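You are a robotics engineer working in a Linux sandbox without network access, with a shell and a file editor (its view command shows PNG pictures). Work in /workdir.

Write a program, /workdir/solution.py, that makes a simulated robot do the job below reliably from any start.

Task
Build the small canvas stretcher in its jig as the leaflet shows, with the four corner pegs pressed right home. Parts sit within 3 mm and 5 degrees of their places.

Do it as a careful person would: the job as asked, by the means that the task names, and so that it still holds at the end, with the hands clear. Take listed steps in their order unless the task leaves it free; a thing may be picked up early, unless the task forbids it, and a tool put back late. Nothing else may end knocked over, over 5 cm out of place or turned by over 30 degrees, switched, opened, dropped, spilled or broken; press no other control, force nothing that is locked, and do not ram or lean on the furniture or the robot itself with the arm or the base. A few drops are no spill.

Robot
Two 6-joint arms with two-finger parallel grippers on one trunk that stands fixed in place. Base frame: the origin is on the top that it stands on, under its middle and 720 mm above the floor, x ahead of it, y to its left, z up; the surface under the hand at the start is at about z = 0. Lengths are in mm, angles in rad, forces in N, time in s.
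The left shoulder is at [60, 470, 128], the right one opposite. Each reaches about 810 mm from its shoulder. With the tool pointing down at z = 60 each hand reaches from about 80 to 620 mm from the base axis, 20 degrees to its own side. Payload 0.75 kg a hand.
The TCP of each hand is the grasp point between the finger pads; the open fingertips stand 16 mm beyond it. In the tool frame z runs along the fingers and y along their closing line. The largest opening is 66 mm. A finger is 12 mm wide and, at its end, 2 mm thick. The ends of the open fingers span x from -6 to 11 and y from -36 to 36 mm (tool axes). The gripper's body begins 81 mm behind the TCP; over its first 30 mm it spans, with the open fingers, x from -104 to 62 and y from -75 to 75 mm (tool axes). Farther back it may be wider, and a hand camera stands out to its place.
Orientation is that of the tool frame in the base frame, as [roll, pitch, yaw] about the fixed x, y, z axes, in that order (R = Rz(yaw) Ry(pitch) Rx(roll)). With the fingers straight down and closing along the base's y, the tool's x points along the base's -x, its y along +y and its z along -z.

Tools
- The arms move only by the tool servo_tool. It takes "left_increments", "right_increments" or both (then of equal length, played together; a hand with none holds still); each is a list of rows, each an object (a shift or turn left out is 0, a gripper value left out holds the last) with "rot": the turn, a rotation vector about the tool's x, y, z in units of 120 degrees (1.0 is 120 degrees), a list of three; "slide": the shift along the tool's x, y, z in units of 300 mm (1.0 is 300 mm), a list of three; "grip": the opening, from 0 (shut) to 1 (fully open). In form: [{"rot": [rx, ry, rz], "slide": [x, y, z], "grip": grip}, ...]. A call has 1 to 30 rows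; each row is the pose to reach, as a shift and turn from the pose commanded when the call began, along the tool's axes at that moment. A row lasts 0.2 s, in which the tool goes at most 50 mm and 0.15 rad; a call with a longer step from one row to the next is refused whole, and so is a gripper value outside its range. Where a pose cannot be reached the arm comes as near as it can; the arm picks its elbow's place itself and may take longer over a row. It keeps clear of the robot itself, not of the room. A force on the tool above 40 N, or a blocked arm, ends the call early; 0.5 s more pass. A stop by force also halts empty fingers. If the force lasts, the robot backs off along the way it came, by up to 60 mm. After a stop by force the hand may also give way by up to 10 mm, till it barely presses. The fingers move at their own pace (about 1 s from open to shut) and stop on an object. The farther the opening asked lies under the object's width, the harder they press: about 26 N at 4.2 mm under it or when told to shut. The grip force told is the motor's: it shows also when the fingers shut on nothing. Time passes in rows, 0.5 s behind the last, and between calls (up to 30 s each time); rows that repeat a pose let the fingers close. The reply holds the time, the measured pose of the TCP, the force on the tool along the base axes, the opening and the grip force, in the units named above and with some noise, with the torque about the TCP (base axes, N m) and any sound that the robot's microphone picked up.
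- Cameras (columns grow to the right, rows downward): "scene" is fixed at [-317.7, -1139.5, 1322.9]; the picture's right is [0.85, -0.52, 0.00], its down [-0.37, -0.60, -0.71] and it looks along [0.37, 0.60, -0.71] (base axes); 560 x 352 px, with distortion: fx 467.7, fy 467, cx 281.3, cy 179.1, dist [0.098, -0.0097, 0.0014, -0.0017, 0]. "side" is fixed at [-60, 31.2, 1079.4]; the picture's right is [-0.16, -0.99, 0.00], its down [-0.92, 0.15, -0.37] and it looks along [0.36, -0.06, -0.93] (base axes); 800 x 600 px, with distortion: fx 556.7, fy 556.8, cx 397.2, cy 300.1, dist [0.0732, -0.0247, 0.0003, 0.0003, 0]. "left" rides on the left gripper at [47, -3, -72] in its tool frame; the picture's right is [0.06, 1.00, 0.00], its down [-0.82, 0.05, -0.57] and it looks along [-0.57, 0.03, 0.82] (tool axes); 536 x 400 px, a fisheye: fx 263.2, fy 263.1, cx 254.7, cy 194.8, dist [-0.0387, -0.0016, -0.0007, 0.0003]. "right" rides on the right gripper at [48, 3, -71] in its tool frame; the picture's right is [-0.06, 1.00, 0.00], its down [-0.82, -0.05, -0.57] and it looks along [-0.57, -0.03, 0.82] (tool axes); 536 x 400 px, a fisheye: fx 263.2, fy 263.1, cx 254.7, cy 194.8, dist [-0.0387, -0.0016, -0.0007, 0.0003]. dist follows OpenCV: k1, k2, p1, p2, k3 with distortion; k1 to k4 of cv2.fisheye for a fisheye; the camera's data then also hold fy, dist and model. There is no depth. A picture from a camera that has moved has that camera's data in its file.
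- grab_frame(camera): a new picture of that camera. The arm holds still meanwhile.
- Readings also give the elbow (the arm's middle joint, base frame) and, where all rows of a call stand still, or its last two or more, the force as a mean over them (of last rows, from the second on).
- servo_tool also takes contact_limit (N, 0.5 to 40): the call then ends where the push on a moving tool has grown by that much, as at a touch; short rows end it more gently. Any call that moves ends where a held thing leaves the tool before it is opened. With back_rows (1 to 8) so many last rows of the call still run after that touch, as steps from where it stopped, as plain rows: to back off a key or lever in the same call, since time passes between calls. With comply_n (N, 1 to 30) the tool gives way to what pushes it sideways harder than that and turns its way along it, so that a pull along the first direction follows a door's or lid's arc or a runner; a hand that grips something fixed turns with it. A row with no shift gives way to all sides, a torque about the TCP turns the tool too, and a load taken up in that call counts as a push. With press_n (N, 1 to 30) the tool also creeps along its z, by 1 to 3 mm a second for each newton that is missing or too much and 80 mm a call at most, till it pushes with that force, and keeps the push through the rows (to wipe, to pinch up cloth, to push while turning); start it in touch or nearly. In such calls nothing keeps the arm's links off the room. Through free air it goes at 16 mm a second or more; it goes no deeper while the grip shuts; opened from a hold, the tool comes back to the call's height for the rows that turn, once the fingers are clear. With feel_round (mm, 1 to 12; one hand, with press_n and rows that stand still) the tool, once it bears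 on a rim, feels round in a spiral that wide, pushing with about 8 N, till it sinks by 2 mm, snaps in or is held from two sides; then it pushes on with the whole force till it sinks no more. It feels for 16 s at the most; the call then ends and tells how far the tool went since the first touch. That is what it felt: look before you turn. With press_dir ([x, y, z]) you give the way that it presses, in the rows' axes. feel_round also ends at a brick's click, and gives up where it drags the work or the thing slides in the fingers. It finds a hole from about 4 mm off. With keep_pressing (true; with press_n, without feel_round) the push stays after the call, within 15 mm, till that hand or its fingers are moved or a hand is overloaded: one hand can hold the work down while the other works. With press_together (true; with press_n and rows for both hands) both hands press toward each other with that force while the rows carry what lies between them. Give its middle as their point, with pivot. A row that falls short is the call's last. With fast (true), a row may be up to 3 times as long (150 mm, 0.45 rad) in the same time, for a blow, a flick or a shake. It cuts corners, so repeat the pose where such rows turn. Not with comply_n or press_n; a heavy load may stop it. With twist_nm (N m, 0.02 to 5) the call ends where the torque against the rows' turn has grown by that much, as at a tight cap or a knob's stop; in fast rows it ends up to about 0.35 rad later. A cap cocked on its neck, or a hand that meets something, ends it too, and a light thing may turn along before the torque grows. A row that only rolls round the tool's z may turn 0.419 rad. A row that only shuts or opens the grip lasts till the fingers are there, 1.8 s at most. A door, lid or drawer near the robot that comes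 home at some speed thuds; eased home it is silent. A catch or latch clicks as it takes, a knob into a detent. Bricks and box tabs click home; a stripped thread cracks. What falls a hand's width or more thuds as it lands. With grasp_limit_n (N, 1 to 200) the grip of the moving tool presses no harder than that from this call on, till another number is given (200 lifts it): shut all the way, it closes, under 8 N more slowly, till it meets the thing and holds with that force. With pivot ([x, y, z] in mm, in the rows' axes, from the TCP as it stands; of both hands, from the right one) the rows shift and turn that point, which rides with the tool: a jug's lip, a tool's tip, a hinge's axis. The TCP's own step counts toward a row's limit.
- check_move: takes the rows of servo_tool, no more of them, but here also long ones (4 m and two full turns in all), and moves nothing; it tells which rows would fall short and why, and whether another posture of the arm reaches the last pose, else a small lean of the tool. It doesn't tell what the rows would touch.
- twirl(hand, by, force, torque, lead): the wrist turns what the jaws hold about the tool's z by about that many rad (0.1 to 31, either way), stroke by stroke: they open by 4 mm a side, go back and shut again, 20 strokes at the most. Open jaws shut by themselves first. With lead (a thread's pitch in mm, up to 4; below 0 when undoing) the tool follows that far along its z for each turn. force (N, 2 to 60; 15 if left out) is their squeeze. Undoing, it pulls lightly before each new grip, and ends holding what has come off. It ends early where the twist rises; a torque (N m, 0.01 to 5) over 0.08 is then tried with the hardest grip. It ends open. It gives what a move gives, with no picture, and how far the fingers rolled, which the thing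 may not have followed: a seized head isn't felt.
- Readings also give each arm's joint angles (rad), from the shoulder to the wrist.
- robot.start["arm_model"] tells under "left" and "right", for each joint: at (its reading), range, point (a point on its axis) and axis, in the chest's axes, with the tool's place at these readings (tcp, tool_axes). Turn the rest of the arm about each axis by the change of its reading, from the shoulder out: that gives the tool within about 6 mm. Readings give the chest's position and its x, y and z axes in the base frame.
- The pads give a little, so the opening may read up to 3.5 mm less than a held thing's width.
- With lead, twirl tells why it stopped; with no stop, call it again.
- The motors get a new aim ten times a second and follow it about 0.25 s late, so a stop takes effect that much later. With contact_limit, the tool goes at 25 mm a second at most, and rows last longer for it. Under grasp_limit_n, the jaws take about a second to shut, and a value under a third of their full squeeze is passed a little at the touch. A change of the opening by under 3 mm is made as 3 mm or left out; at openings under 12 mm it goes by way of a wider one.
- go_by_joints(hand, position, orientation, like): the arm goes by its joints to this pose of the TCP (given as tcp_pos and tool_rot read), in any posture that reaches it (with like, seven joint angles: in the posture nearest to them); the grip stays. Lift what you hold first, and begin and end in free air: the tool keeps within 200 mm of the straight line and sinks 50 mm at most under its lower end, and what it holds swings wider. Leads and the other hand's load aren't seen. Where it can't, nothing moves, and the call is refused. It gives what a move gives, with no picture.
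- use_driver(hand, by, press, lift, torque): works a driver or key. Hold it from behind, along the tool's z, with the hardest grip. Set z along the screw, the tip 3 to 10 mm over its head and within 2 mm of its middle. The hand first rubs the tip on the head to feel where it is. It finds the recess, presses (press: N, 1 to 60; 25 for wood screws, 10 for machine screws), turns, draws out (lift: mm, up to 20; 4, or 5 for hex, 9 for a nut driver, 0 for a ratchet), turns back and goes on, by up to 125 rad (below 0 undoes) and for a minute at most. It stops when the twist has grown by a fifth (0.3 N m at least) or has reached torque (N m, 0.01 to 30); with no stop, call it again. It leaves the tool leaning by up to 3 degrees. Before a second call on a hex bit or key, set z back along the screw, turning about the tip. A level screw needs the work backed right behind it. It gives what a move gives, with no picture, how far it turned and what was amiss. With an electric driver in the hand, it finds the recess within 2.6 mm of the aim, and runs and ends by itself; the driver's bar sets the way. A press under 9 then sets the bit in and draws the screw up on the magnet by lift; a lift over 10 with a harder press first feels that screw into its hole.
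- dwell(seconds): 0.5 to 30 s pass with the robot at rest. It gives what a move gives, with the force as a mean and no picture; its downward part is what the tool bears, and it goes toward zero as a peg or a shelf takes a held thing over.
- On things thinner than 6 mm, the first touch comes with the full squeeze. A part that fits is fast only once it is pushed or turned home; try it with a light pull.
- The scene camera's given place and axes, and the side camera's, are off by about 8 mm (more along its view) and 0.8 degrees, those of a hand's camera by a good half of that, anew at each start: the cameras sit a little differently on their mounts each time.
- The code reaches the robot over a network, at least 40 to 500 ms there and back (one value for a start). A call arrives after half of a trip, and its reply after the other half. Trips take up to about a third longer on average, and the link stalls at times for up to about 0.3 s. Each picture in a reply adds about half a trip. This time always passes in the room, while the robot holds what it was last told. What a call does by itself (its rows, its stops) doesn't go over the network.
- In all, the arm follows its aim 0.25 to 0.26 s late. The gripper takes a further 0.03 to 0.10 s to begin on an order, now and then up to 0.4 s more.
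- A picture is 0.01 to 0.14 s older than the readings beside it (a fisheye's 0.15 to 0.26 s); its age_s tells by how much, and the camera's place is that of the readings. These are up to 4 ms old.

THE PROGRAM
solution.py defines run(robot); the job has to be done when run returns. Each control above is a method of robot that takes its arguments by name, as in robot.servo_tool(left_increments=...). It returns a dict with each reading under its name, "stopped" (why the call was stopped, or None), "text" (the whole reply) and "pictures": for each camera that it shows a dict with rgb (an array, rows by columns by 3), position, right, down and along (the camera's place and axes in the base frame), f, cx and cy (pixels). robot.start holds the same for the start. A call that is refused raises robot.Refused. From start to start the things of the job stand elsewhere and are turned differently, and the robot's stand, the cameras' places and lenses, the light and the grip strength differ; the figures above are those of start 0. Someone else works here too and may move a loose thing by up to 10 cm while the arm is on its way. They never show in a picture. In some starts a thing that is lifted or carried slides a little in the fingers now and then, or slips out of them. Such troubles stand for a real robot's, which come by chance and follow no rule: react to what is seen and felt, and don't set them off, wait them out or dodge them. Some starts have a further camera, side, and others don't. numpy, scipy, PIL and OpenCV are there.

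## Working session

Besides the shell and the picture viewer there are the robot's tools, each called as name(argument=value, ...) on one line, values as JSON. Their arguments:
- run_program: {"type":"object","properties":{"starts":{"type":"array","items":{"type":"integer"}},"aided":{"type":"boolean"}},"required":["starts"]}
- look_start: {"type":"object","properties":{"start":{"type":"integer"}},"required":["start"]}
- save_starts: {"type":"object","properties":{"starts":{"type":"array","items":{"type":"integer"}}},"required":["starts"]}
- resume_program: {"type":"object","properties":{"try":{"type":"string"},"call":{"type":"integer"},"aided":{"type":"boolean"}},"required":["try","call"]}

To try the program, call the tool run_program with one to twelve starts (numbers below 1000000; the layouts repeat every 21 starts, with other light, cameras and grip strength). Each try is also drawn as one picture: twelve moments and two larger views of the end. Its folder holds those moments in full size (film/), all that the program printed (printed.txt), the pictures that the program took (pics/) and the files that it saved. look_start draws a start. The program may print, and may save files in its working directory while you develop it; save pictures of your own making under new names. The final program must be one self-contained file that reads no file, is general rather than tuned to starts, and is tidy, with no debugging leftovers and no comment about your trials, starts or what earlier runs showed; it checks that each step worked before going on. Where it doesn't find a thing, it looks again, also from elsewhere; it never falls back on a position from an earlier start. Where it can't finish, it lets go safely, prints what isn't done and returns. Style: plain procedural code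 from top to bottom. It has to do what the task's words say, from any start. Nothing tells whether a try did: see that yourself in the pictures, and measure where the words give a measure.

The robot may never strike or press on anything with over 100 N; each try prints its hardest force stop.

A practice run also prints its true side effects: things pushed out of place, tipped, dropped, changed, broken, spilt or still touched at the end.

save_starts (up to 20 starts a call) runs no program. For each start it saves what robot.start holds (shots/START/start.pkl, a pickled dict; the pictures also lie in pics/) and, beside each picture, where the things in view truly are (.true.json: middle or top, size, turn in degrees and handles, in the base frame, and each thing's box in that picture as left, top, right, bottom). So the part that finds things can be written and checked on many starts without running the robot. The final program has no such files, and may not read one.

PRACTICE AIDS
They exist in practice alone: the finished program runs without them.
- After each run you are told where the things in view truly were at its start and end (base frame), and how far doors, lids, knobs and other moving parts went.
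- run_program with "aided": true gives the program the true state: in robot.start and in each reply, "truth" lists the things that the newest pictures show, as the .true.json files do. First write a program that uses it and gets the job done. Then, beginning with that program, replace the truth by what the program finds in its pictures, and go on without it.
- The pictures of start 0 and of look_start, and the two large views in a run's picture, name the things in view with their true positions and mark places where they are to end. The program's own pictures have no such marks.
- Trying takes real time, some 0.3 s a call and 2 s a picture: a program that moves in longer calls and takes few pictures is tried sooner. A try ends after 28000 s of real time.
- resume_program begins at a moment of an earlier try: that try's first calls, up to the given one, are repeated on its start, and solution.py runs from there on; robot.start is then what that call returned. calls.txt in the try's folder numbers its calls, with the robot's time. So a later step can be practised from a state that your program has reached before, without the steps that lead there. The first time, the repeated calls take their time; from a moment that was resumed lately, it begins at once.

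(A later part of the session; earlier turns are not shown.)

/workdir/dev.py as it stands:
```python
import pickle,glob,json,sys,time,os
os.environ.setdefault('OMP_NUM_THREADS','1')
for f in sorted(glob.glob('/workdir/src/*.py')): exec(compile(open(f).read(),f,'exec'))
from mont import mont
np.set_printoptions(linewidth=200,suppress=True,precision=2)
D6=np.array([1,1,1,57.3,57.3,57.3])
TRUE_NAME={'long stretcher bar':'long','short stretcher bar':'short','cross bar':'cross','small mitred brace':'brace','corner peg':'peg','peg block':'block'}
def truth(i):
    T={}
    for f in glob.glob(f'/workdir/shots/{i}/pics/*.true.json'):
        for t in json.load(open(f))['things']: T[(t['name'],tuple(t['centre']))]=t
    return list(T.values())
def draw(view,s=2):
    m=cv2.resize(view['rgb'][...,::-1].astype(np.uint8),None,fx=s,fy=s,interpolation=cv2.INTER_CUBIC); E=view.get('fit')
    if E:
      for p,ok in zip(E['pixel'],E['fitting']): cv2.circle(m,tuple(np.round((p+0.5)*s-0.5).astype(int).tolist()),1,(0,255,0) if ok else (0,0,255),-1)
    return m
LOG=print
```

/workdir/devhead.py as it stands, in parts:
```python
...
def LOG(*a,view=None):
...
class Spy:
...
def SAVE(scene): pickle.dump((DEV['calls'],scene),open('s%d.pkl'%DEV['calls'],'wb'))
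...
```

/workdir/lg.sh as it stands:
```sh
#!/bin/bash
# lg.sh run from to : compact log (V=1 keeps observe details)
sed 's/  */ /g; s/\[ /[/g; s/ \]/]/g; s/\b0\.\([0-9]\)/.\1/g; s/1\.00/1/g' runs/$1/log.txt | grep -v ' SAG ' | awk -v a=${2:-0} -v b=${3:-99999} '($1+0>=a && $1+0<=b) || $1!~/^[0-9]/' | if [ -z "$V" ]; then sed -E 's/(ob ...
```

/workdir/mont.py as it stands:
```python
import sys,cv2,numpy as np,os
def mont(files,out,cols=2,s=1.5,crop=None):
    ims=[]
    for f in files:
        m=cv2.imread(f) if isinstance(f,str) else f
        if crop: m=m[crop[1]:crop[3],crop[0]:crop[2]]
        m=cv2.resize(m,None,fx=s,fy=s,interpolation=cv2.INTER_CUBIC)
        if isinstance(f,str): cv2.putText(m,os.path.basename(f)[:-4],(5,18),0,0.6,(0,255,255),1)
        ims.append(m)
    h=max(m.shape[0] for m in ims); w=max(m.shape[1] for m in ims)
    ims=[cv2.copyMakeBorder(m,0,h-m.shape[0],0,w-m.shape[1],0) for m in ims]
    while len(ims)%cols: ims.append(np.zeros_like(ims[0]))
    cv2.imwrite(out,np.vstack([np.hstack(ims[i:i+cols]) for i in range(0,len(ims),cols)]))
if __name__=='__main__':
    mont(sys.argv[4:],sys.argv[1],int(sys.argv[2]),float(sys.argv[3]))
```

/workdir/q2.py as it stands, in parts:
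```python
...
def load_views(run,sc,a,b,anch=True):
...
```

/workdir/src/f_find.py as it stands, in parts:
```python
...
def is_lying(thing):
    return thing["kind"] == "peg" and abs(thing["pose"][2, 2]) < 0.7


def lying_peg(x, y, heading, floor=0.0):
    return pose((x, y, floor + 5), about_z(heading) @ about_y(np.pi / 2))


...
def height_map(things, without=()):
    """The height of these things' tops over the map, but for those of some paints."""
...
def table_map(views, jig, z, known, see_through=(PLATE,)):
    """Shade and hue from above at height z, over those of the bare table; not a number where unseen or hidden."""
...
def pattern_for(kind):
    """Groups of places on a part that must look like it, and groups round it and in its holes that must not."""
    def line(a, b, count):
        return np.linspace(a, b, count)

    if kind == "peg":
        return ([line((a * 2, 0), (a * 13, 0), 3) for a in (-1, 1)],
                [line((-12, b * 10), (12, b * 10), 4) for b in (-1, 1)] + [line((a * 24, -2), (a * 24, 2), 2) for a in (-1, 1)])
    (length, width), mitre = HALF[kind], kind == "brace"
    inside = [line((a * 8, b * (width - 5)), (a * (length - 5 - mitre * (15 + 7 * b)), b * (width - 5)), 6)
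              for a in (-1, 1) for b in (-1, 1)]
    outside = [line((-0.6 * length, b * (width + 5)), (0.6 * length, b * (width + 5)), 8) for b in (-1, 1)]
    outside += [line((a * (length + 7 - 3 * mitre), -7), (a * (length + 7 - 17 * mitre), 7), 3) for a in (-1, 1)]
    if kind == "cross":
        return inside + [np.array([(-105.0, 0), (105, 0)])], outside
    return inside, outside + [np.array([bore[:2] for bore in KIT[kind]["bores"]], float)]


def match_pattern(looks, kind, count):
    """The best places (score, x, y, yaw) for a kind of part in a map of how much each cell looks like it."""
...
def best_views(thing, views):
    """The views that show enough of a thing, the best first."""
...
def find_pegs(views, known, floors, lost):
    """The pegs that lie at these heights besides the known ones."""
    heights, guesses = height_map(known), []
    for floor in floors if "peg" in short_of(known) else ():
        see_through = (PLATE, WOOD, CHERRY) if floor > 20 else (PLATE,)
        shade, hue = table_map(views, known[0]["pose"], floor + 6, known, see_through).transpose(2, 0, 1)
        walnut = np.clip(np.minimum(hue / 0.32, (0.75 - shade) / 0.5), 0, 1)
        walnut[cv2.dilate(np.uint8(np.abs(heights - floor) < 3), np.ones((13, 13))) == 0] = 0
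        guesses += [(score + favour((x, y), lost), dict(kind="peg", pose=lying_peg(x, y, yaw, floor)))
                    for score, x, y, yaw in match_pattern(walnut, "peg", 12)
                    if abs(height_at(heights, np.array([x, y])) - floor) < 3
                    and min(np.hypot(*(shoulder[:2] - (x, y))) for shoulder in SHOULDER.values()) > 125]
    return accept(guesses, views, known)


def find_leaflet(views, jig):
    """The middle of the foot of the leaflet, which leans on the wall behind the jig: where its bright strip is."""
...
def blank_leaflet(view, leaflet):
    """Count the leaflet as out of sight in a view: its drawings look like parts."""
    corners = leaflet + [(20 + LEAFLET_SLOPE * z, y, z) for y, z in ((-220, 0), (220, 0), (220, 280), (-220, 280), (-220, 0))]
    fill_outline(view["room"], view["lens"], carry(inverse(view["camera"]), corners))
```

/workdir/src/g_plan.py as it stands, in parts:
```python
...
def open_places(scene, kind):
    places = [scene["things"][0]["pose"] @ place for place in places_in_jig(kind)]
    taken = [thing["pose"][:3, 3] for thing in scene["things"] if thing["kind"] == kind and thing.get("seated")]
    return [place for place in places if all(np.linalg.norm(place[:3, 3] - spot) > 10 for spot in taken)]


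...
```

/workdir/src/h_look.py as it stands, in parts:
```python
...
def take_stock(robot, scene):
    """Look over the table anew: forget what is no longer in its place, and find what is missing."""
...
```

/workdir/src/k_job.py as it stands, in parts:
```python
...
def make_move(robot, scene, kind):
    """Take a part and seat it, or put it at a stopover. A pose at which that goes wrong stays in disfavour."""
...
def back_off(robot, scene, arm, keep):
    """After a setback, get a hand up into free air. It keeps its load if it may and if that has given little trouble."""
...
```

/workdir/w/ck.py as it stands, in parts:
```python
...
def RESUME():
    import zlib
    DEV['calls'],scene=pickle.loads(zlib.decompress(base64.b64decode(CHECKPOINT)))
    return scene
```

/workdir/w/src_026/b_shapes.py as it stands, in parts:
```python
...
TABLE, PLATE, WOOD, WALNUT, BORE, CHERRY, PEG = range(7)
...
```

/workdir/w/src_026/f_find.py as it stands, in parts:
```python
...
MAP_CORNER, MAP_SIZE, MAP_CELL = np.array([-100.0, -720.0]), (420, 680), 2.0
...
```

View /workdir/w/m.png

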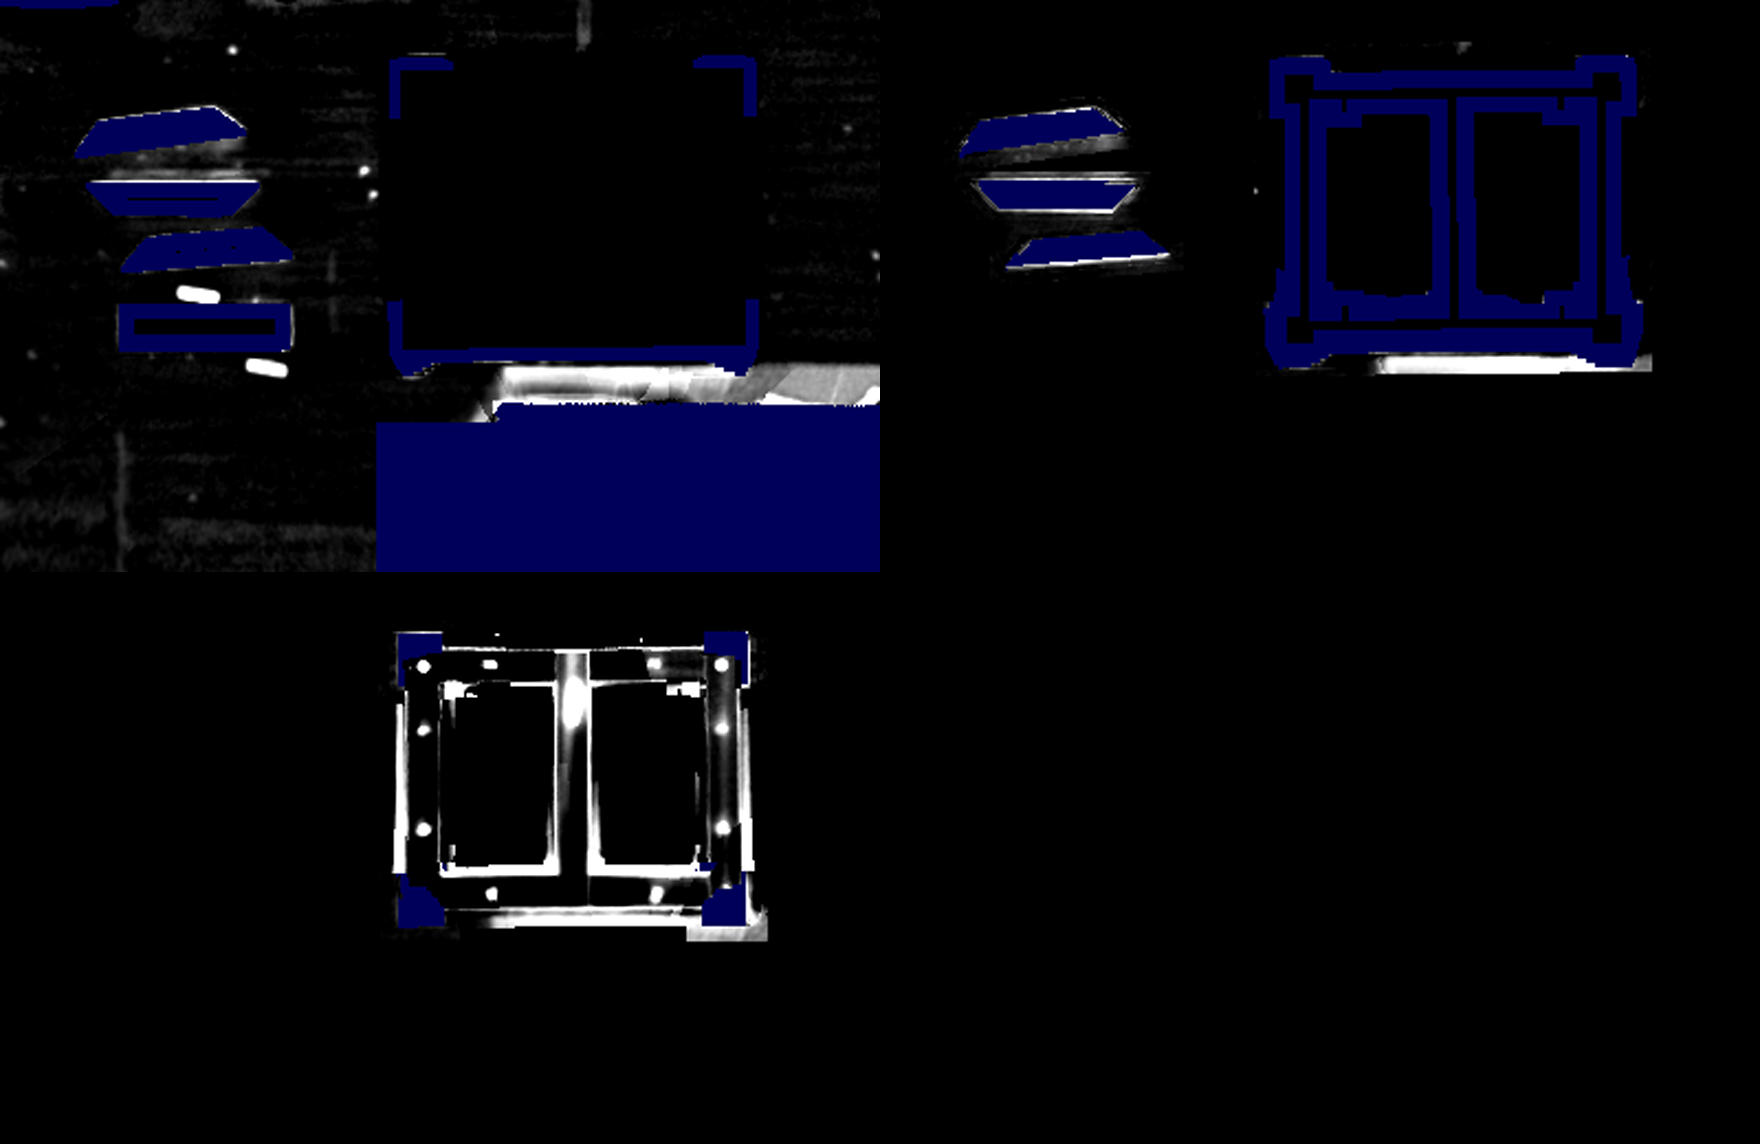

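```bash
cd /workdir; cat > ed.py <<'E'
def sub(f,*pairs):
    s=open('/workdir/src/'+f).read()
    for a,b in zip(pairs[::2],pairs[1::2]):
        assert s.count(a)==1,(f,a,s.count(a))
        s=s.replace(a,b)
    open('/workdir/src/'+f,'w').write(s)
E
python3 - <<'E'
from ed import sub
sub('f_find.py','''[line((a * 2, 0), (a * 13, 0), 3) for a in (-1, 1)]''','''[line((a * 2, b * 2.5), (a * 13, b * 2.5), 3) for a in (-1, 1) for b in (-1, 1)]''',
'''        see_through = (PLATE, WOOD, CHERRY) if floor > 20 else (PLATE,)
''','''        see_through, lightest = ((PLATE, WOOD, CHERRY), 0.1) if floor > 20 else ((PLATE,), 0.75)
''','''(0.75 - shade) / 0.5''','''(lightest - shade) / 0.5''','''match_pattern(walnut, "peg", 12)''','''match_pattern(walnut, "peg", 16)''')
E
python3 q2.py; cat t2.py; cat > q4.py <<'E'
from q2 import *
import dev
# set-up views of whole runs: find pegs again and compare with what the run found
for run in sys.argv[1:]:
    f=min(glob.glob(f'runs/{run}/s*.pkl'),key=lambda f:int(os.path.basename(f)[1:-4])); n,sc=pickle.load(open(f,'rb'))
    V=load_views(run,sc,3,76,False); V=[v for v in V if v['camera'][2,3]>250]
    known=[t for t in sc['things'] if not is_lying(t)]; old=[t['pose'][:2,3] for t in sc['things'] if is_lying(t)]
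    lf=find_leaflet(V,known[0]['pose'])
    for v in V: blank_leaflet(v,lf)
    heights=height_map(known)
    shade, hue = table_map(V, known[0]["pose"], 6, known).transpose(2, 0, 1)
    walnut = np.clip(np.minimum(hue / 0.32, (0.75 - shade) / 0.5), 0, 1)
    walnut[cv2.dilate(np.uint8(np.abs(heights) < 3), np.ones((13, 13))) == 0] = 0
    M=match_pattern(walnut,'peg',8)
    print(run,len(V),len(old),' '.join('%s%.2f'%('*' if min([np.hypot(*(o-m[1:3])) for o in old]+[99])<8 else '',m[0]) for m in M),lf)
E
python3 q4.py 025_start{1,6,20,24} 026_start{21,23,25,26,28,29,30,31,32,33,34,35}
```

```text
[382, 385, 390, 393, 396, 399, 402, 407, 410, 413, 416, 419]
peg 1.0 [257.   1.  35.] 0.71
[{'kind': 'peg', 'pose': array([[  0.  ,   0.13,   0.99, 257.37],
       [ -0.  ,   0.99,  -0.13,   1.28],
       [ -1.  ,   0.  ,   0.  ,  35.  ],
       [  0.  ,   0.  ,   0.  ,   1.  ]])}]
[489.53 148.     0.  ]
peg 1.0 [257.   1.  35.] 0.71
[{'kind': 'peg', 'pose': array([[  0.  ,   0.13,   0.99, 257.37],
       [ -0.  ,   0.99,  -0.13,   1.28],
       [ -1.  ,   0.  ,   0.  ,  35.  ],
       [  0.  ,   0.  ,   0.  ,   1.  ]])}]
import dev
from dev import *
for i in map(int,sys.argv[1:]):
    arms,jig,V=pickle.load(open(f'w/cal{i}.pkl','rb')); views=[]; t0=time.time(); LL=[]
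    dev.LOG=lambda *a: LL.append(' '.join(map(str,a)))
    for (h,tag),v in V.items():
        if tag[0]=='s':
            a=arms[HANDS.index(h)]; v['camera']=tool_pose(h,v['read']+a['offset'])@a['mount']; v['spread']=camera_spread(a,v['read'],a['doubt']); views.append(v)
    F=find_parts(views,[dict(kind='jig',pose=jig)]); t=time.time()-t0
    T=[t for t in truth(i) if t['name'] in TRUE_NAME]; miss=[]; err=[]; used=set()
    for tt in T:
        c=[(np.linalg.norm(f['pose'][:2,3]-tt['centre'][:2]),k) for k,f in enumerate(F) if f['kind']==TRUE_NAME[tt['name']]]
        if c and min(c)[0]<15: err.append(min(c)[0]); used.add(min(c)[1])
        else: miss.append((tt['name'],tt['centre']))
    extra=[(f['kind'],f['pose'][:3,3]) for k,f in enumerate(F) if k not in used and f['kind']!='block']
    print(i,'t%.1f'%t,'maxerr %.1f'%max(err),'MISS',miss,'EXTRA',extra,'leaf',find_leaflet(views,jig)+round(jig[1,3]),[t['centre'] for t in truth(i) if t['name']=='leaflet'])
    open(f'w/find{i}.txt','w').write('\n'.join(LL))
    s,h=table_map(views,jig,14,[dict(kind='jig',pose=jig)]).transpose(2,0,1); wood=np.nan_to_num(np.clip(s+.5*h,-.1,1),nan=.45); s,h=table_map(views,jig,6,[dict(kind='jig',pose=jig)]+F).transpose(2,0,1); wal=np.nan_to_num(np.clip(np.minimum(h/.45,(.75-s)/.5),0,1),nan=.45)
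    m=np.uint8(np.dstack([wood*200+25,wood*200+25,np.maximum(wood*200+25,wal*255)]))
    for f in F:
        for p in hull_points(f): cv2.circle(m,tuple(np.int32((p[:2]-MAP_CORNER)/2+.5)[::-1].tolist()),0,(0,200,0))
    cv2.imwrite(f'w/map{i}.png',m[::-1,::-1])
025_start1 14 4 *0.99 *0.98 *0.97 *0.97 0.56 0.56 0.55 0.55 [489.65   6.     0.  ]
025_start6 14 2 *0.97 *0.90 0.56 0.55 0.53 0.51 0.46 0.45 [493.03  -2.     0.  ]
025_start20 14 4 *0.99 *0.98 *0.95 *0.94 0.65 0.60 0.58 0.46 [492.22 -16.     0.  ]
025_start24 14 3 *0.98 *0.97 *0.95 0.64 0.63 0.52 0.47 0.46 [493.01 -20.     0.  ]
026_start21 14 4 *0.97 *0.90 *0.89 *0.68 0.67 0.49 0.45 0.43 [491.77  30.     0.  ]
026_start23 14 4 *1.00 *0.98 *0.94 0.80 0.63 0.56 0.50 0.49 [487.49 -12.     0.  ]
026_start25 14 2 *1.00 *0.96 0.61 0.55 0.55 0.47 0.40 0.39 [494.79 -24.     0.  ]
026_start26 14 3 *1.00 *0.97 *0.97 0.53 0.48 0.42 0.42 0.36 [482.28   0.     0.  ]
026_start28 14 4 *1.00 *0.98 *0.93 *0.85 0.65 0.59 0.51 0.47 [489.53 -22.     0.  ]
026_start29 14 4 *1.00 *1.00 *0.95 *0.84 0.67 0.60 0.60 0.46 [485.8  56.    0. ]
026_start30 14 3 *1.00 *1.00 *0.91 0.62 0.55 0.54 0.53 0.52 [440.41  84.     0.  ]
026_start31 14 3 *1.00 *1.00 *0.99 0.62 0.59 0.58 0.57 0.56 [492.12   8.     0.  ]
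026_start32 14 3 *1.00 *1.00 *1.00 0.56 0.55 0.54 0.51 0.41 [482.07 -20.     0.  ]
026_start33 14 4 *1.00 *1.00 *0.96 *0.93 0.64 0.58 0.53 0.46 [490.57 -20.     0.  ]
026_start34 14 4 *0.99 *0.97 *0.96 *0.89 0.62 0.62 0.61 0.59 [489.62   8.     0.  ]
026_start35 14 4 *1.00 *0.98 *0.96 *0.94 0.63 0.53 0.52 0.49 [487.45  12.     0.  ]
```

```bash
cd /workdir; cat > q5.py <<'E'
from q2 import *
ims=[]
for run,spot in (('026_start21',(605,-278)),('026_start23',(634,-292))):
    f=min(glob.glob(f'runs/{run}/s*.pkl'),key=lambda f:int(os.path.basename(f)[1:-4])); n,sc=pickle.load(open(f,'rb'))
    V=load_views(run,sc,3,76,False); V=[v for v in V if v['camera'][2,3]>250]
    known=[t for t in sc['things'] if not is_lying(t)]
    lf=find_leaflet(V,known[0]['pose'])
    for v in V: blank_leaflet(v,lf)
    shade, hue = table_map(V, known[0]["pose"], 6, known).transpose(2, 0, 1)
    walnut = np.clip(np.minimum(hue / 0.32, (0.75 - shade) / 0.5), 0, 1)
    print(np.array(match_pattern(walnut,'peg',5)).round(2))
    i,j=np.int32((spot-MAP_CORNER)/2)
    for M in (walnut,hue,shade/2+.5):
        m=np.dstack([np.uint8(np.nan_to_num(np.clip(M,0,1))*255)]*3); m[np.isnan(M)]=(90,0,0); ims.append(cv2.resize(m[i-40:i+40,j-40:j+40],None,fx=5,fy=5))
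    v=best_views(dict(kind='peg',pose=lying_peg(*spot,0)),V)[0]; ims.append(draw(v,1))
    print(find_pegs(V,known,[0],[]))
mont(ims,'w/m.png',4,0.9)
E
python3 q5.py | grep -v "^  *\["
```

```text
[[   0.97  490.   -280.      2.62]
peg 0.97 [ 489. -281.    5.] 0.84
peg 0.9 [ 543. -429.    5.] 0.64
peg 0.89 [ 551. -362.    5.] 0.88
peg 0.68 [ 606. -278.    5.] 0.87
[{'kind': 'peg', 'pose': array([[  -0.  ,   -0.52,   -0.85,  489.12],
[[   1.    376.   -328.      1.4 ]
peg 1.0 [ 377. -327.    5.] 0.97
peg 0.98 [ 508. -313.    5.] 0.69
peg 0.94 [ 505. -264.    5.] 0.97
peg 0.8 [ 632. -297.    5.] 0.83
[{'kind': 'peg', 'pose': array([[   0.  ,   -0.99,    0.11,  376.79],
```

View /workdir/w/m.png

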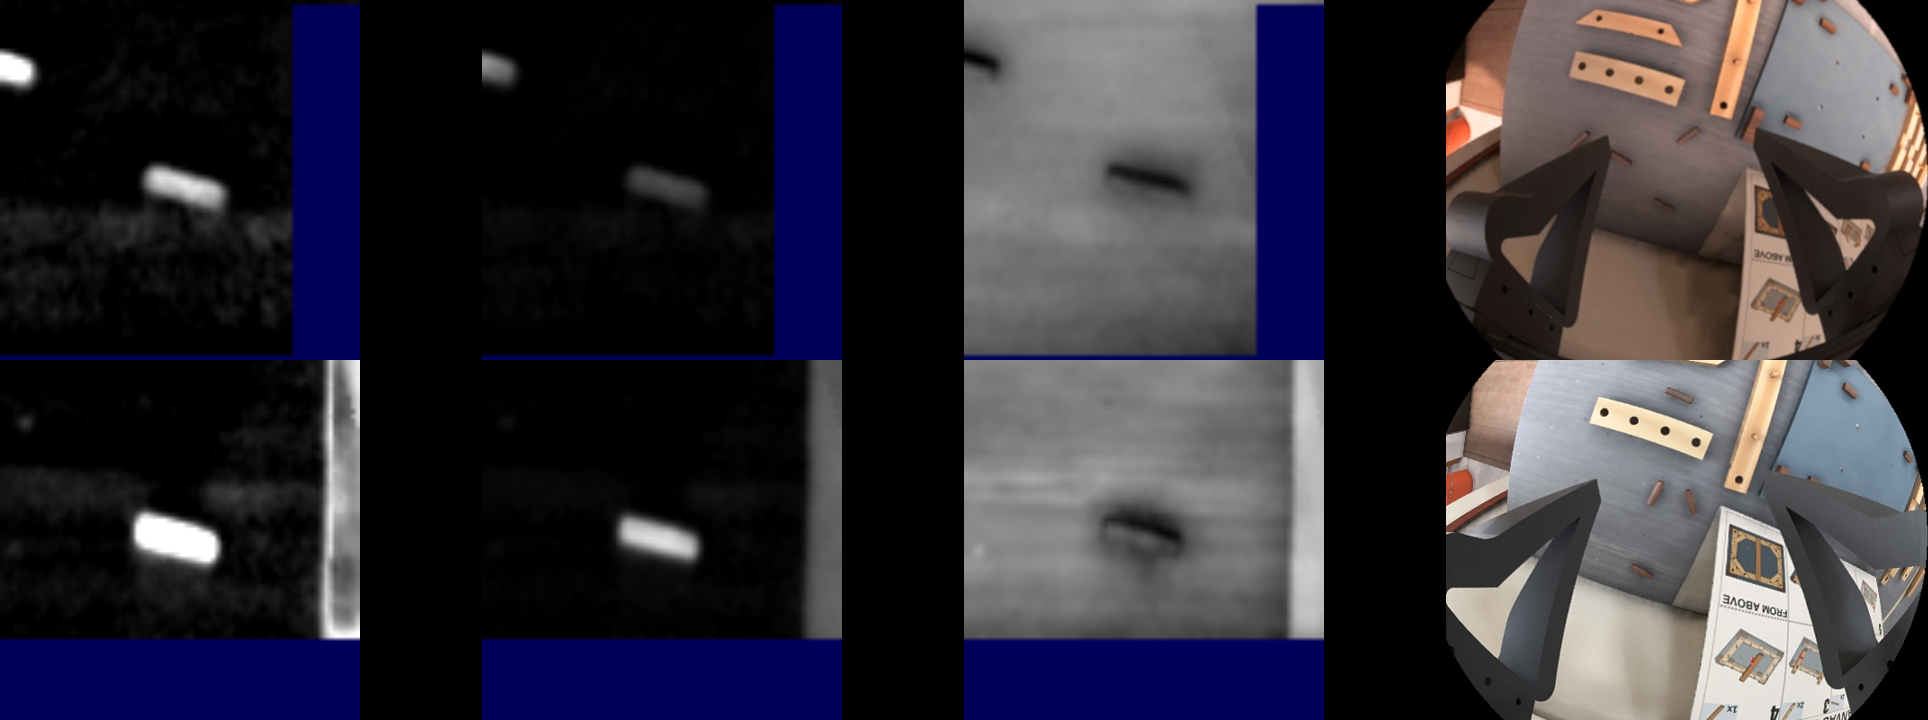

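```bash
cd /workdir; sed -i 's|hue / 0.32|hue / 0.27|' src/f_find.py q4.py; sed -i 's|b \* 2.5), (a \* 13, b \* 2.5)|b * 2), (a * 13, b * 2)|' src/f_find.py; python3 q4.py 025_start{1,6} 026_start{21,23,28,29,34}; python3 q2.py | grep ^peg; ls runs/026_start21/*.pkl | tr '\n' ' '; ./ev.sh 026_start21 290 460
cat > w/r.py <<'E'
def run(robot):
    robot=Spy(robot); scene=RESUME(); arms=scene['arms']
    if 'leaflet' not in scene:
        jig=scene['things'][0]['pose']; scene['leaflet']=np.array([jig[0,3]+161,scene['room'][:1116,1].mean(),0])
    try:
        for attempt in range(TRIES):
            try:
                if attempt or AFTER_SETBACK:
                    for arm in arms: back_off(robot,scene,arm,True)
                    if not any(arm['load'] for arm in arms): take_stock(robot,scene)
                for kind in KINDS:
                    while open_places(scene,kind): make_move(robot,scene,kind)
                break
            except (Setback, robot.Refused) as trouble:
                print(f"Setback: {trouble}"); LOG("SETBACK", trouble); SAVE(scene)
    except Exception: LOG('CRASH',traceback.format_exc())
E
cat > rs.sh <<'E'
#!/bin/bash
# rs.sh pkl after_setback kinds tries
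python3 embed.py runs/$1.pkl > w/ck.py; echo "AFTER_SETBACK=$2; KINDS='${3:-peg}'.split(); TRIES=${4:-4}" >> w/ck.py; ./mk.sh w/ck.py w/r.py
E
chmod +x rs.sh
```

```text
025_start1 14 4 *0.98 *0.97 *0.97 *0.97 0.63 0.55 0.55 0.55 [489.65   6.     0.  ]
025_start6 14 2 *0.96 *0.88 0.67 0.55 0.54 0.53 0.51 0.49 [493.03  -2.     0.  ]
026_start21 14 4 *0.97 *0.96 *0.90 *0.84 0.70 0.54 0.53 0.48 [491.77  30.     0.  ]
026_start23 14 4 *1.00 *0.98 *0.93 0.76 0.64 0.61 0.55 0.53 [487.49 -12.     0.  ]
026_start28 14 4 *1.00 *0.97 *0.92 *0.84 0.65 0.58 0.54 0.47 [489.53 -22.     0.  ]
026_start29 14 4 *1.00 *1.00 *0.94 *0.82 0.70 0.62 0.58 0.54 [485.8  56.    0. ]
026_start34 14 4 *0.99 *0.98 *0.96 *0.90 0.70 0.65 0.64 0.61 [489.62   8.     0.  ]
peg 1.0 [257.   1.  35.] 0.71
peg 1.0 [257.   1.  35.] 0.71
runs/026_start21/s105.pkl runs/026_start21/s1056.pkl runs/026_start21/s1062.pkl runs/026_start21/s1149.pkl runs/026_start21/s1155.pkl runs/026_start21/s1241.pkl runs/026_start21/s1326.pkl runs/026_start21/s1370.pkl runs/026_start21/s1376.pkl runs/026_start21/s138.pkl runs/026_start21/s1461.pkl runs/026_start21/s1478.pkl runs/026_start21/s1523.pkl runs/026_start21/s1529.pkl runs/026_start21/s1614.pkl runs/026_start21/s1700.pkl runs/026_start21/s171.pkl runs/026_start21/s1744.pkl runs/026_start21/s1788.pkl runs/026_start21/s184.pkl runs/026_start21/s1873.pkl runs/026_start21/s1914.pkl runs/026_start21/s1955.pkl runs/026_start21/s1961.pkl runs/026_start21/s2004.pkl runs/026_start21/s2011.pkl runs/026_start21/s2053.pkl runs/026_start21/s2060.pkl runs/026_start21/s2106.pkl runs/026_start21/s2112.pkl runs/026_start21/s2157.pkl runs/026_start21/s2167.pkl runs/026_start21/s2206.pkl runs/026_start21/s2235.pkl runs/026_start21/s2245.pkl runs/026_start21/s229.pkl runs/026_start21/s2332.pkl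 runs/026_start21/s261.pkl runs/026_start21/s297.pkl runs/026_start21/s332.pkl runs/026_start21/s374.pkl runs/026_start21/s407.pkl runs/026_start21/s447.pkl runs/026_start21/s458.pkl runs/026_start21/s497.pkl runs/026_start21/s503.pkl runs/026_start21/s546.pkl runs/026_start21/s577.pkl runs/026_start21/s620.pkl runs/026_start21/s663.pkl runs/026_start21/s708.pkl runs/026_start21/s74.pkl runs/026_start21/s792.pkl runs/026_start21/s836.pkl runs/026_start21/s877.pkl runs/026_start21/s884.pkl runs/026_start21/s972.pkl 302 510 MOVE peg right [551.24 -362.42 5.] [220. 191.27 18.] False 45 44 2.58
337 580 MOVE peg left [221.1 190.43 18.] [225.11 85.76 30.] True 0 0 .02
369 646 SOUND heard: snap
378 672 MOVE peg right [541.66 -428.8 5.] [100. -128.73 18.] False 30 60 2.89
409 727 MOVE peg right [100.43 -131.52 17.95] [226.42 -184.24 30.] True 0 0 .02
442 792 SOUND heard: snap
449 800 MOVE peg right [605.81 -278.13 5.] [260. 231.27 18.] False 41 50 5.67
458 830 SETBACK the part is not in the fingers
```

```bash
cd /workdir; ./rs.sh 026_start21/s447 False peg 4
```

```text
(no output)
```

resume_program(try="026_start21", call=447)

```text
start 21: the program ran to its end; ended at 1161 s after 211 calls; force stops 0; side effects: none; picture: runs/028_start21/film.png
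truly, at the start (base frame, mm): long stretcher bar middle [310.0, 165.0, 17.0], turned 2.0 degrees; short stretcher bar middle [366.0, 280.0, 17.0], turned -1.0 degrees; long stretcher bar middle [314.0, 225.0, 17.0], turned 3.0 degrees; short stretcher bar middle [324.0, -264.0, 17.0], turned 7.0 degrees; cross bar middle [346.0, 344.0, 9.0], turned 177.0 degrees; small mitred brace middle [83.0, -262.0, 6.0], turned 141.0 degrees; small mitred brace middle [230.0, -424.0, 6.0], turned 112.0 degrees; small mitred brace middle [299.0, -389.0, 6.0], turned -89.0 degrees; small mitred brace middle [363.0, -403.0, 6.0], turned 91.0 degrees; corner peg middle [487.0, -279.0, 5.0], turned -119.0 degrees; corner peg middle [604.0, -276.0, 5.0], turned 166.0 degrees; corner peg middle [549.0, -361.0, 5.0], turned 164.0 degrees; corner peg middle [540.0, -427.0, 5.0], turned 55.0 degrees; green paint pot middle [323.0, 491.0, 28.0], turned -90.0 degrees; oil bottle middle [403.0, 563.0, 37.0], turned -90.0 degrees; red paint pot middle [323.0, 563.0, 28.0], turned -90.0 degrees
truly, at the end (base frame, mm): long stretcher bar middle [433.0, -50.0, 29.0], turned 90.0 degrees; short stretcher bar middle [328.0, 85.0, 29.0], turned 0.0 degrees; long stretcher bar middle [223.0, -50.0, 29.0], turned -90.0 degrees; short stretcher bar middle [328.0, -185.0, 29.0], turned 180.0 degrees; cross bar middle [328.0, -50.0, 21.0], turned 0.0 degrees; small mitred brace middle [83.0, -262.0, 6.0], turned 141.0 degrees; small mitred brace middle [230.0, -424.0, 6.0], turned 112.0 degrees; small mitred brace middle [299.0, -389.0, 6.0], turned -89.0 degrees; small mitred brace middle [363.0, -403.0, 6.0], turned 91.0 degrees; corner peg middle [433.0, 85.0, 30.0], turned -90.0 degrees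; corner peg middle [695.0, -280.0, 5.0], turned 0.0 degrees; corner peg middle [223.0, 85.0, 30.0], turned -134.0 degrees; corner peg middle [223.0, -185.0, 30.0], turned -158.0 degrees; peg block middle [433.0, -385.0, 9.0], turned -90.0 degrees; green paint pot middle [323.0, 491.0, 28.0], turned -90.0 degrees; orange paint pot middle [243.0, 491.0, 28.0], turned -90.0 degrees
Setback: the part is not in the fingers
Setback: a corner peg is not where it was
Setback: a corner peg was not found
Setback: a corner peg was not found
```

```bash
cd /workdir; V=1 ./lg.sh 028_start21 447 520 | cut -c1-220; grep -n "SAG" runs/028_start21/log.txt | head -4; sed -n 447,462p runs/028_start21/calls.txt; python3 mont.py w/m.png 2 0.9 runs/028_start21/v001.jpg runs/028_start21/v002.jpg
```

```text
449 0 MOVE peg right [605.81 -278.13 5.] [260. 231.27 18.] False 41 50 5.67
453 819 observe peg pe:58/.88/.63 ji:112/1/1 cam [1.06 -1.22 -2.32 .37 -.23 .67] thing [-.01 -.49 3.49 .05 -0. 0.] #1
456 826 at grasp [.14 .2 .57] [1.7 -.1 1.3]
458 830 closed [-1.58 1.29 -2.36] [-5.5 -2.2 4.3] .00
458 830 SETBACK the part is not in the fingers
497 877 stock [] -> []
499 877 MOVE peg right [607.17 -274.88 5.01] [540. -368.73 18.] False 46 45 5.76
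503 894 observe peg pe:61/.00/.07 ji:60/1/1 cam [-.45 2.11 .77 -.37 -.22 .1] thing [-0. 0. 0. -0. -0. -0.] #2
503 894 SETBACK a corner peg is not where it was
2:452 819 SAG right [0.16 0.53 1.52 0.82 0.7  1.54] [ 1.91 23.22  8.71 -6.7   0.16  4.02] 2.24
4:455 824 SAG right [0.17 0.58 1.54 0.89 0.65 1.46] [ 1.19 22.97  8.09  4.96  0.9  -4.2 ] 0.98
10:502 894 SAG right [ 0.15  0.53  1.54  0.98  0.7  -1.72] [-0.12 20.64 10.93 -1.03 -3.99 -0.27] 1.06
34:551 971 SAG right [ 0.67  0.24  2.03 -1.19  0.65  2.04] [ 0.68 16.41  4.58 10.48 -0.49 -7.27] 1.37
447 799.5 s grab_frame
448 808.5 s check_move
449 808.6 s check_move
450 809.2 s check_move
451 815.8 s servo_tool
452 818.8 s servo_tool
453 818.8 s grab_frame
454 821.2 s servo_tool
455 824.2 s servo_tool
456 826.3 s servo_tool
457 828.1 s servo_tool
458 829.5 s servo_tool
459 830.5 s servo_tool
460 831.2 s go_by_joints
461 832.8 s servo_tool
462 836.0 s servo_tool
```

View /workdir/w/m.png

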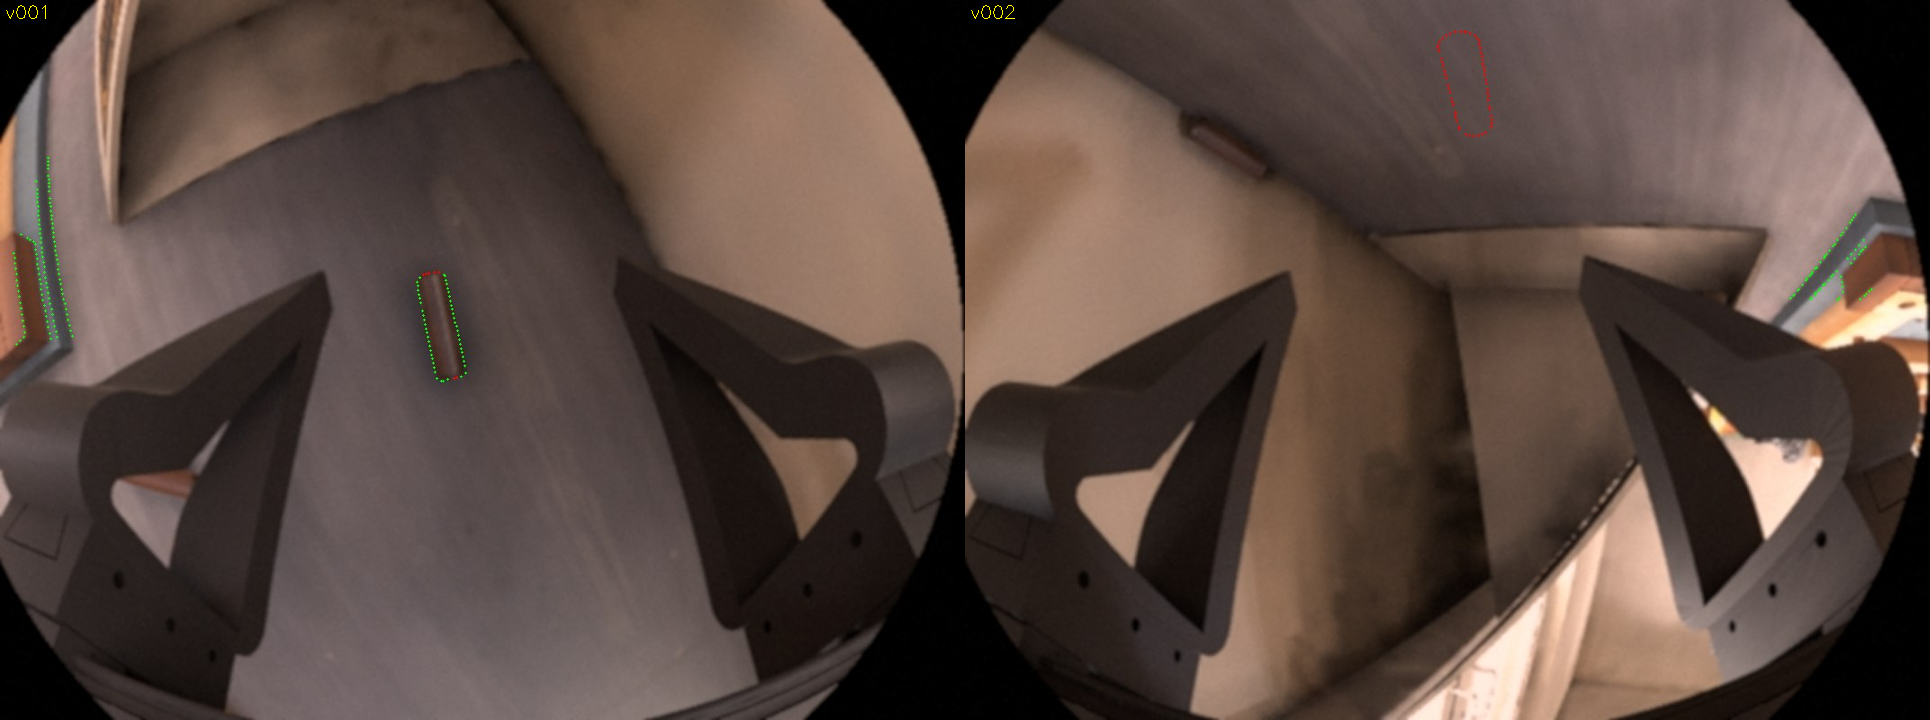

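```bash
cd /workdir; cat t3.py; ls w/scene*.pkl | tr '\n' ' '; cat x5.py
```

```text
import dev
from dev import *
dev.LOG=lambda *a:0
for i in map(int,sys.argv[1:]):
    arms,jig,V=pickle.load(open(f'w/cal{i}.pkl','rb'))
    scene=pickle.load(open(f'w/scene{i}.pkl','rb')); out=[]; t0=time.time(); scene['arms']=arms; lf=scene['room'][:1116,1].mean()-jig[1,3]; scene['room']=room_points(jig,lf)
    for a in arms: a.update(failed=[],load=None)
    scene['things'][0]['seated']=True
    for kind in ('long','short','cross','peg','brace'):
      try:
        n=0
        while open_places(scene,kind) and n<14:
            n+=1; m=next_move(scene,kind); m['thing']['pose']=m['goal']; m['thing']['seated']=m['seating']
            lean=lambda T:np.degrees(np.arccos(-T[2,2]*.99999))
            out.append('%s %s c%.1f l%d/%d%s'%(kind[:2],m['arm']['hand'][0],m['cost'],lean(m['pick']),lean(m['put']),'' if m['seating'] else '>%d,%d,%d'%tuple(m['goal'][:3,3])))
      except Setback as e: out.append(str(e))
    print(i,'t%.0f'%(time.time()-t0),' | '.join(out),flush=True)
w/scene0.pkl w/scene1.pkl w/scene11.pkl w/scene13.pkl w/scene14.pkl w/scene16.pkl w/scene19.pkl w/scene3.pkl w/scene4.pkl w/scene6.pkl w/scene7.pkl w/scene9.pkl def run(robot):
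    robot=Spy(robot); scene=RESUME()
    for a in scene['arms']: a['failed']=[]
    jig=scene['things'][0]; jig['seated']=True; scene['room']=room_points(jig['pose'],scene['room'][:1116,1].mean()-jig['pose'][1,3])
    try:
      for kind in ('peg','brace'):
        while open_places(scene,kind):
            move=next_move(scene,kind); lean=lambda T:int(np.degrees(np.arccos(-T[2,2]*.99999)))
            LOG('MOVE',kind,move['arm']['hand'],move['thing']['pose'][:3,3],move['goal'][:3,3],move['seating'],lean(move['pick']),lean(move['put']),move['cost'])
            pick(robot,scene,move); SAVE(scene,'p%d'%DEV['calls'])
            (seat if move['seating'] else set_down)(robot,scene,move['arm'],move['goal']); SAVE(scene,'s%d'%DEV['calls'])
    except Exception: LOG(traceback.format_exc())
    pickle.dump(PLAYS,open('plays.pkl','wb'))
```

```bash
cd /workdir; ls shots | sort -n | tr '\n' ' '; python3 - <<'E'
from dev import *
for t in truth(0): print({k:v for k,v in t.items() if k!='box'})
E
```

```text
0 1 2 3 4 5 6 7 8 9 10 11 12 13 14 15 16 17 18 19 {'name': 'long stretcher bar', 'centre': [310.0, 165.0, 17.0], 'size': [300.0, 30.0, 34.0], 'yaw': 2.0, 'tilt': 0, 'foot_top_z': [0.0, 34.0]}
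{'name': 'short stretcher bar', 'centre': [366.0, 280.0, 17.0], 'size': [240.0, 30.0, 34.0], 'yaw': -1.0, 'tilt': 0, 'foot_top_z': [0.0, 34.0]}
{'name': 'long stretcher bar', 'centre': [314.0, 225.0, 17.0], 'size': [300.0, 30.0, 34.0], 'yaw': 3.0, 'tilt': 0, 'foot_top_z': [0.0, 34.0]}
{'name': 'short stretcher bar', 'centre': [324.0, -264.0, 17.0], 'size': [240.0, 30.0, 34.0], 'yaw': 7.0, 'tilt': 0, 'foot_top_z': [0.0, 34.0]}
{'name': 'cross bar', 'centre': [346.0, 344.0, 9.0], 'size': [240.0, 30.0, 18.0], 'yaw': 177.0, 'tilt': 0, 'foot_top_z': [0.0, 18.0]}
{'name': 'small mitred brace', 'centre': [83.0, -262.0, 6.0], 'size': [151.0, 24.0, 12.0], 'yaw': 141.0, 'tilt': 0, 'foot_top_z': [0.0, 12.0]}
{'name': 'small mitred brace', 'centre': [230.0, -424.0, 6.0], 'size': [151.0, 24.0, 12.0], 'yaw': 112.0, 'tilt': 0, 'foot_top_z': [0.0, 12.0]}
{'name': 'small mitred brace', 'centre': [299.0, -389.0, 6.0], 'size': [151.0, 24.0, 12.0], 'yaw': -89.0, 'tilt': 0, 'foot_top_z': [0.0, 12.0]}
{'name': 'small mitred brace', 'centre': [363.0, -403.0, 6.0], 'size': [151.0, 24.0, 12.0], 'yaw': 91.0, 'tilt': 0, 'foot_top_z': [0.0, 12.0]}
{'name': 'corner peg', 'centre': [487.0, -279.0, 5.0], 'size': [10.0, 10.0, 36.0], 'yaw': -119.0, 'tilt': 90, 'foot_top_z': [0.0, 10.0]}
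{'name': 'corner peg', 'centre': [604.0, -276.0, 5.0], 'size': [10.0, 10.0, 36.0], 'yaw': 166.0, 'tilt': 90, 'foot_top_z': [0.0, 10.0]}
{'name': 'corner peg', 'centre': [549.0, -361.0, 5.0], 'size': [10.0, 10.0, 36.0], 'yaw': 164.0, 'tilt': 90, 'foot_top_z': [0.0, 10.0]}
{'name': 'corner peg', 'centre': [540.0, -427.0, 5.0], 'size': [10.0, 10.0, 36.0], 'yaw': 55.0, 'tilt': 90, 'foot_top_z': [0.0, 10.0]}
{'name': 'green paint pot', 'centre': [323.0, 491.0, 28.0], 'size': [36.0, 36.0, 56.0], 'yaw': -90.0, 'tilt': 0, 'foot_top_z': [0.0, 56.0]}
{'name': 'oil bottle', 'centre': [403.0, 563.0, 37.0], 'size': [32.0, 32.0, 74.0], 'yaw': -90.0, 'tilt': 0, 'foot_top_z': [0.0, 74.0]}
{'name': 'red paint pot', 'centre': [323.0, 563.0, 28.0], 'size': [36.0, 36.0, 56.0], 'yaw': -90.0, 'tilt': 0, 'foot_top_z': [0.0, 56.0]}
```

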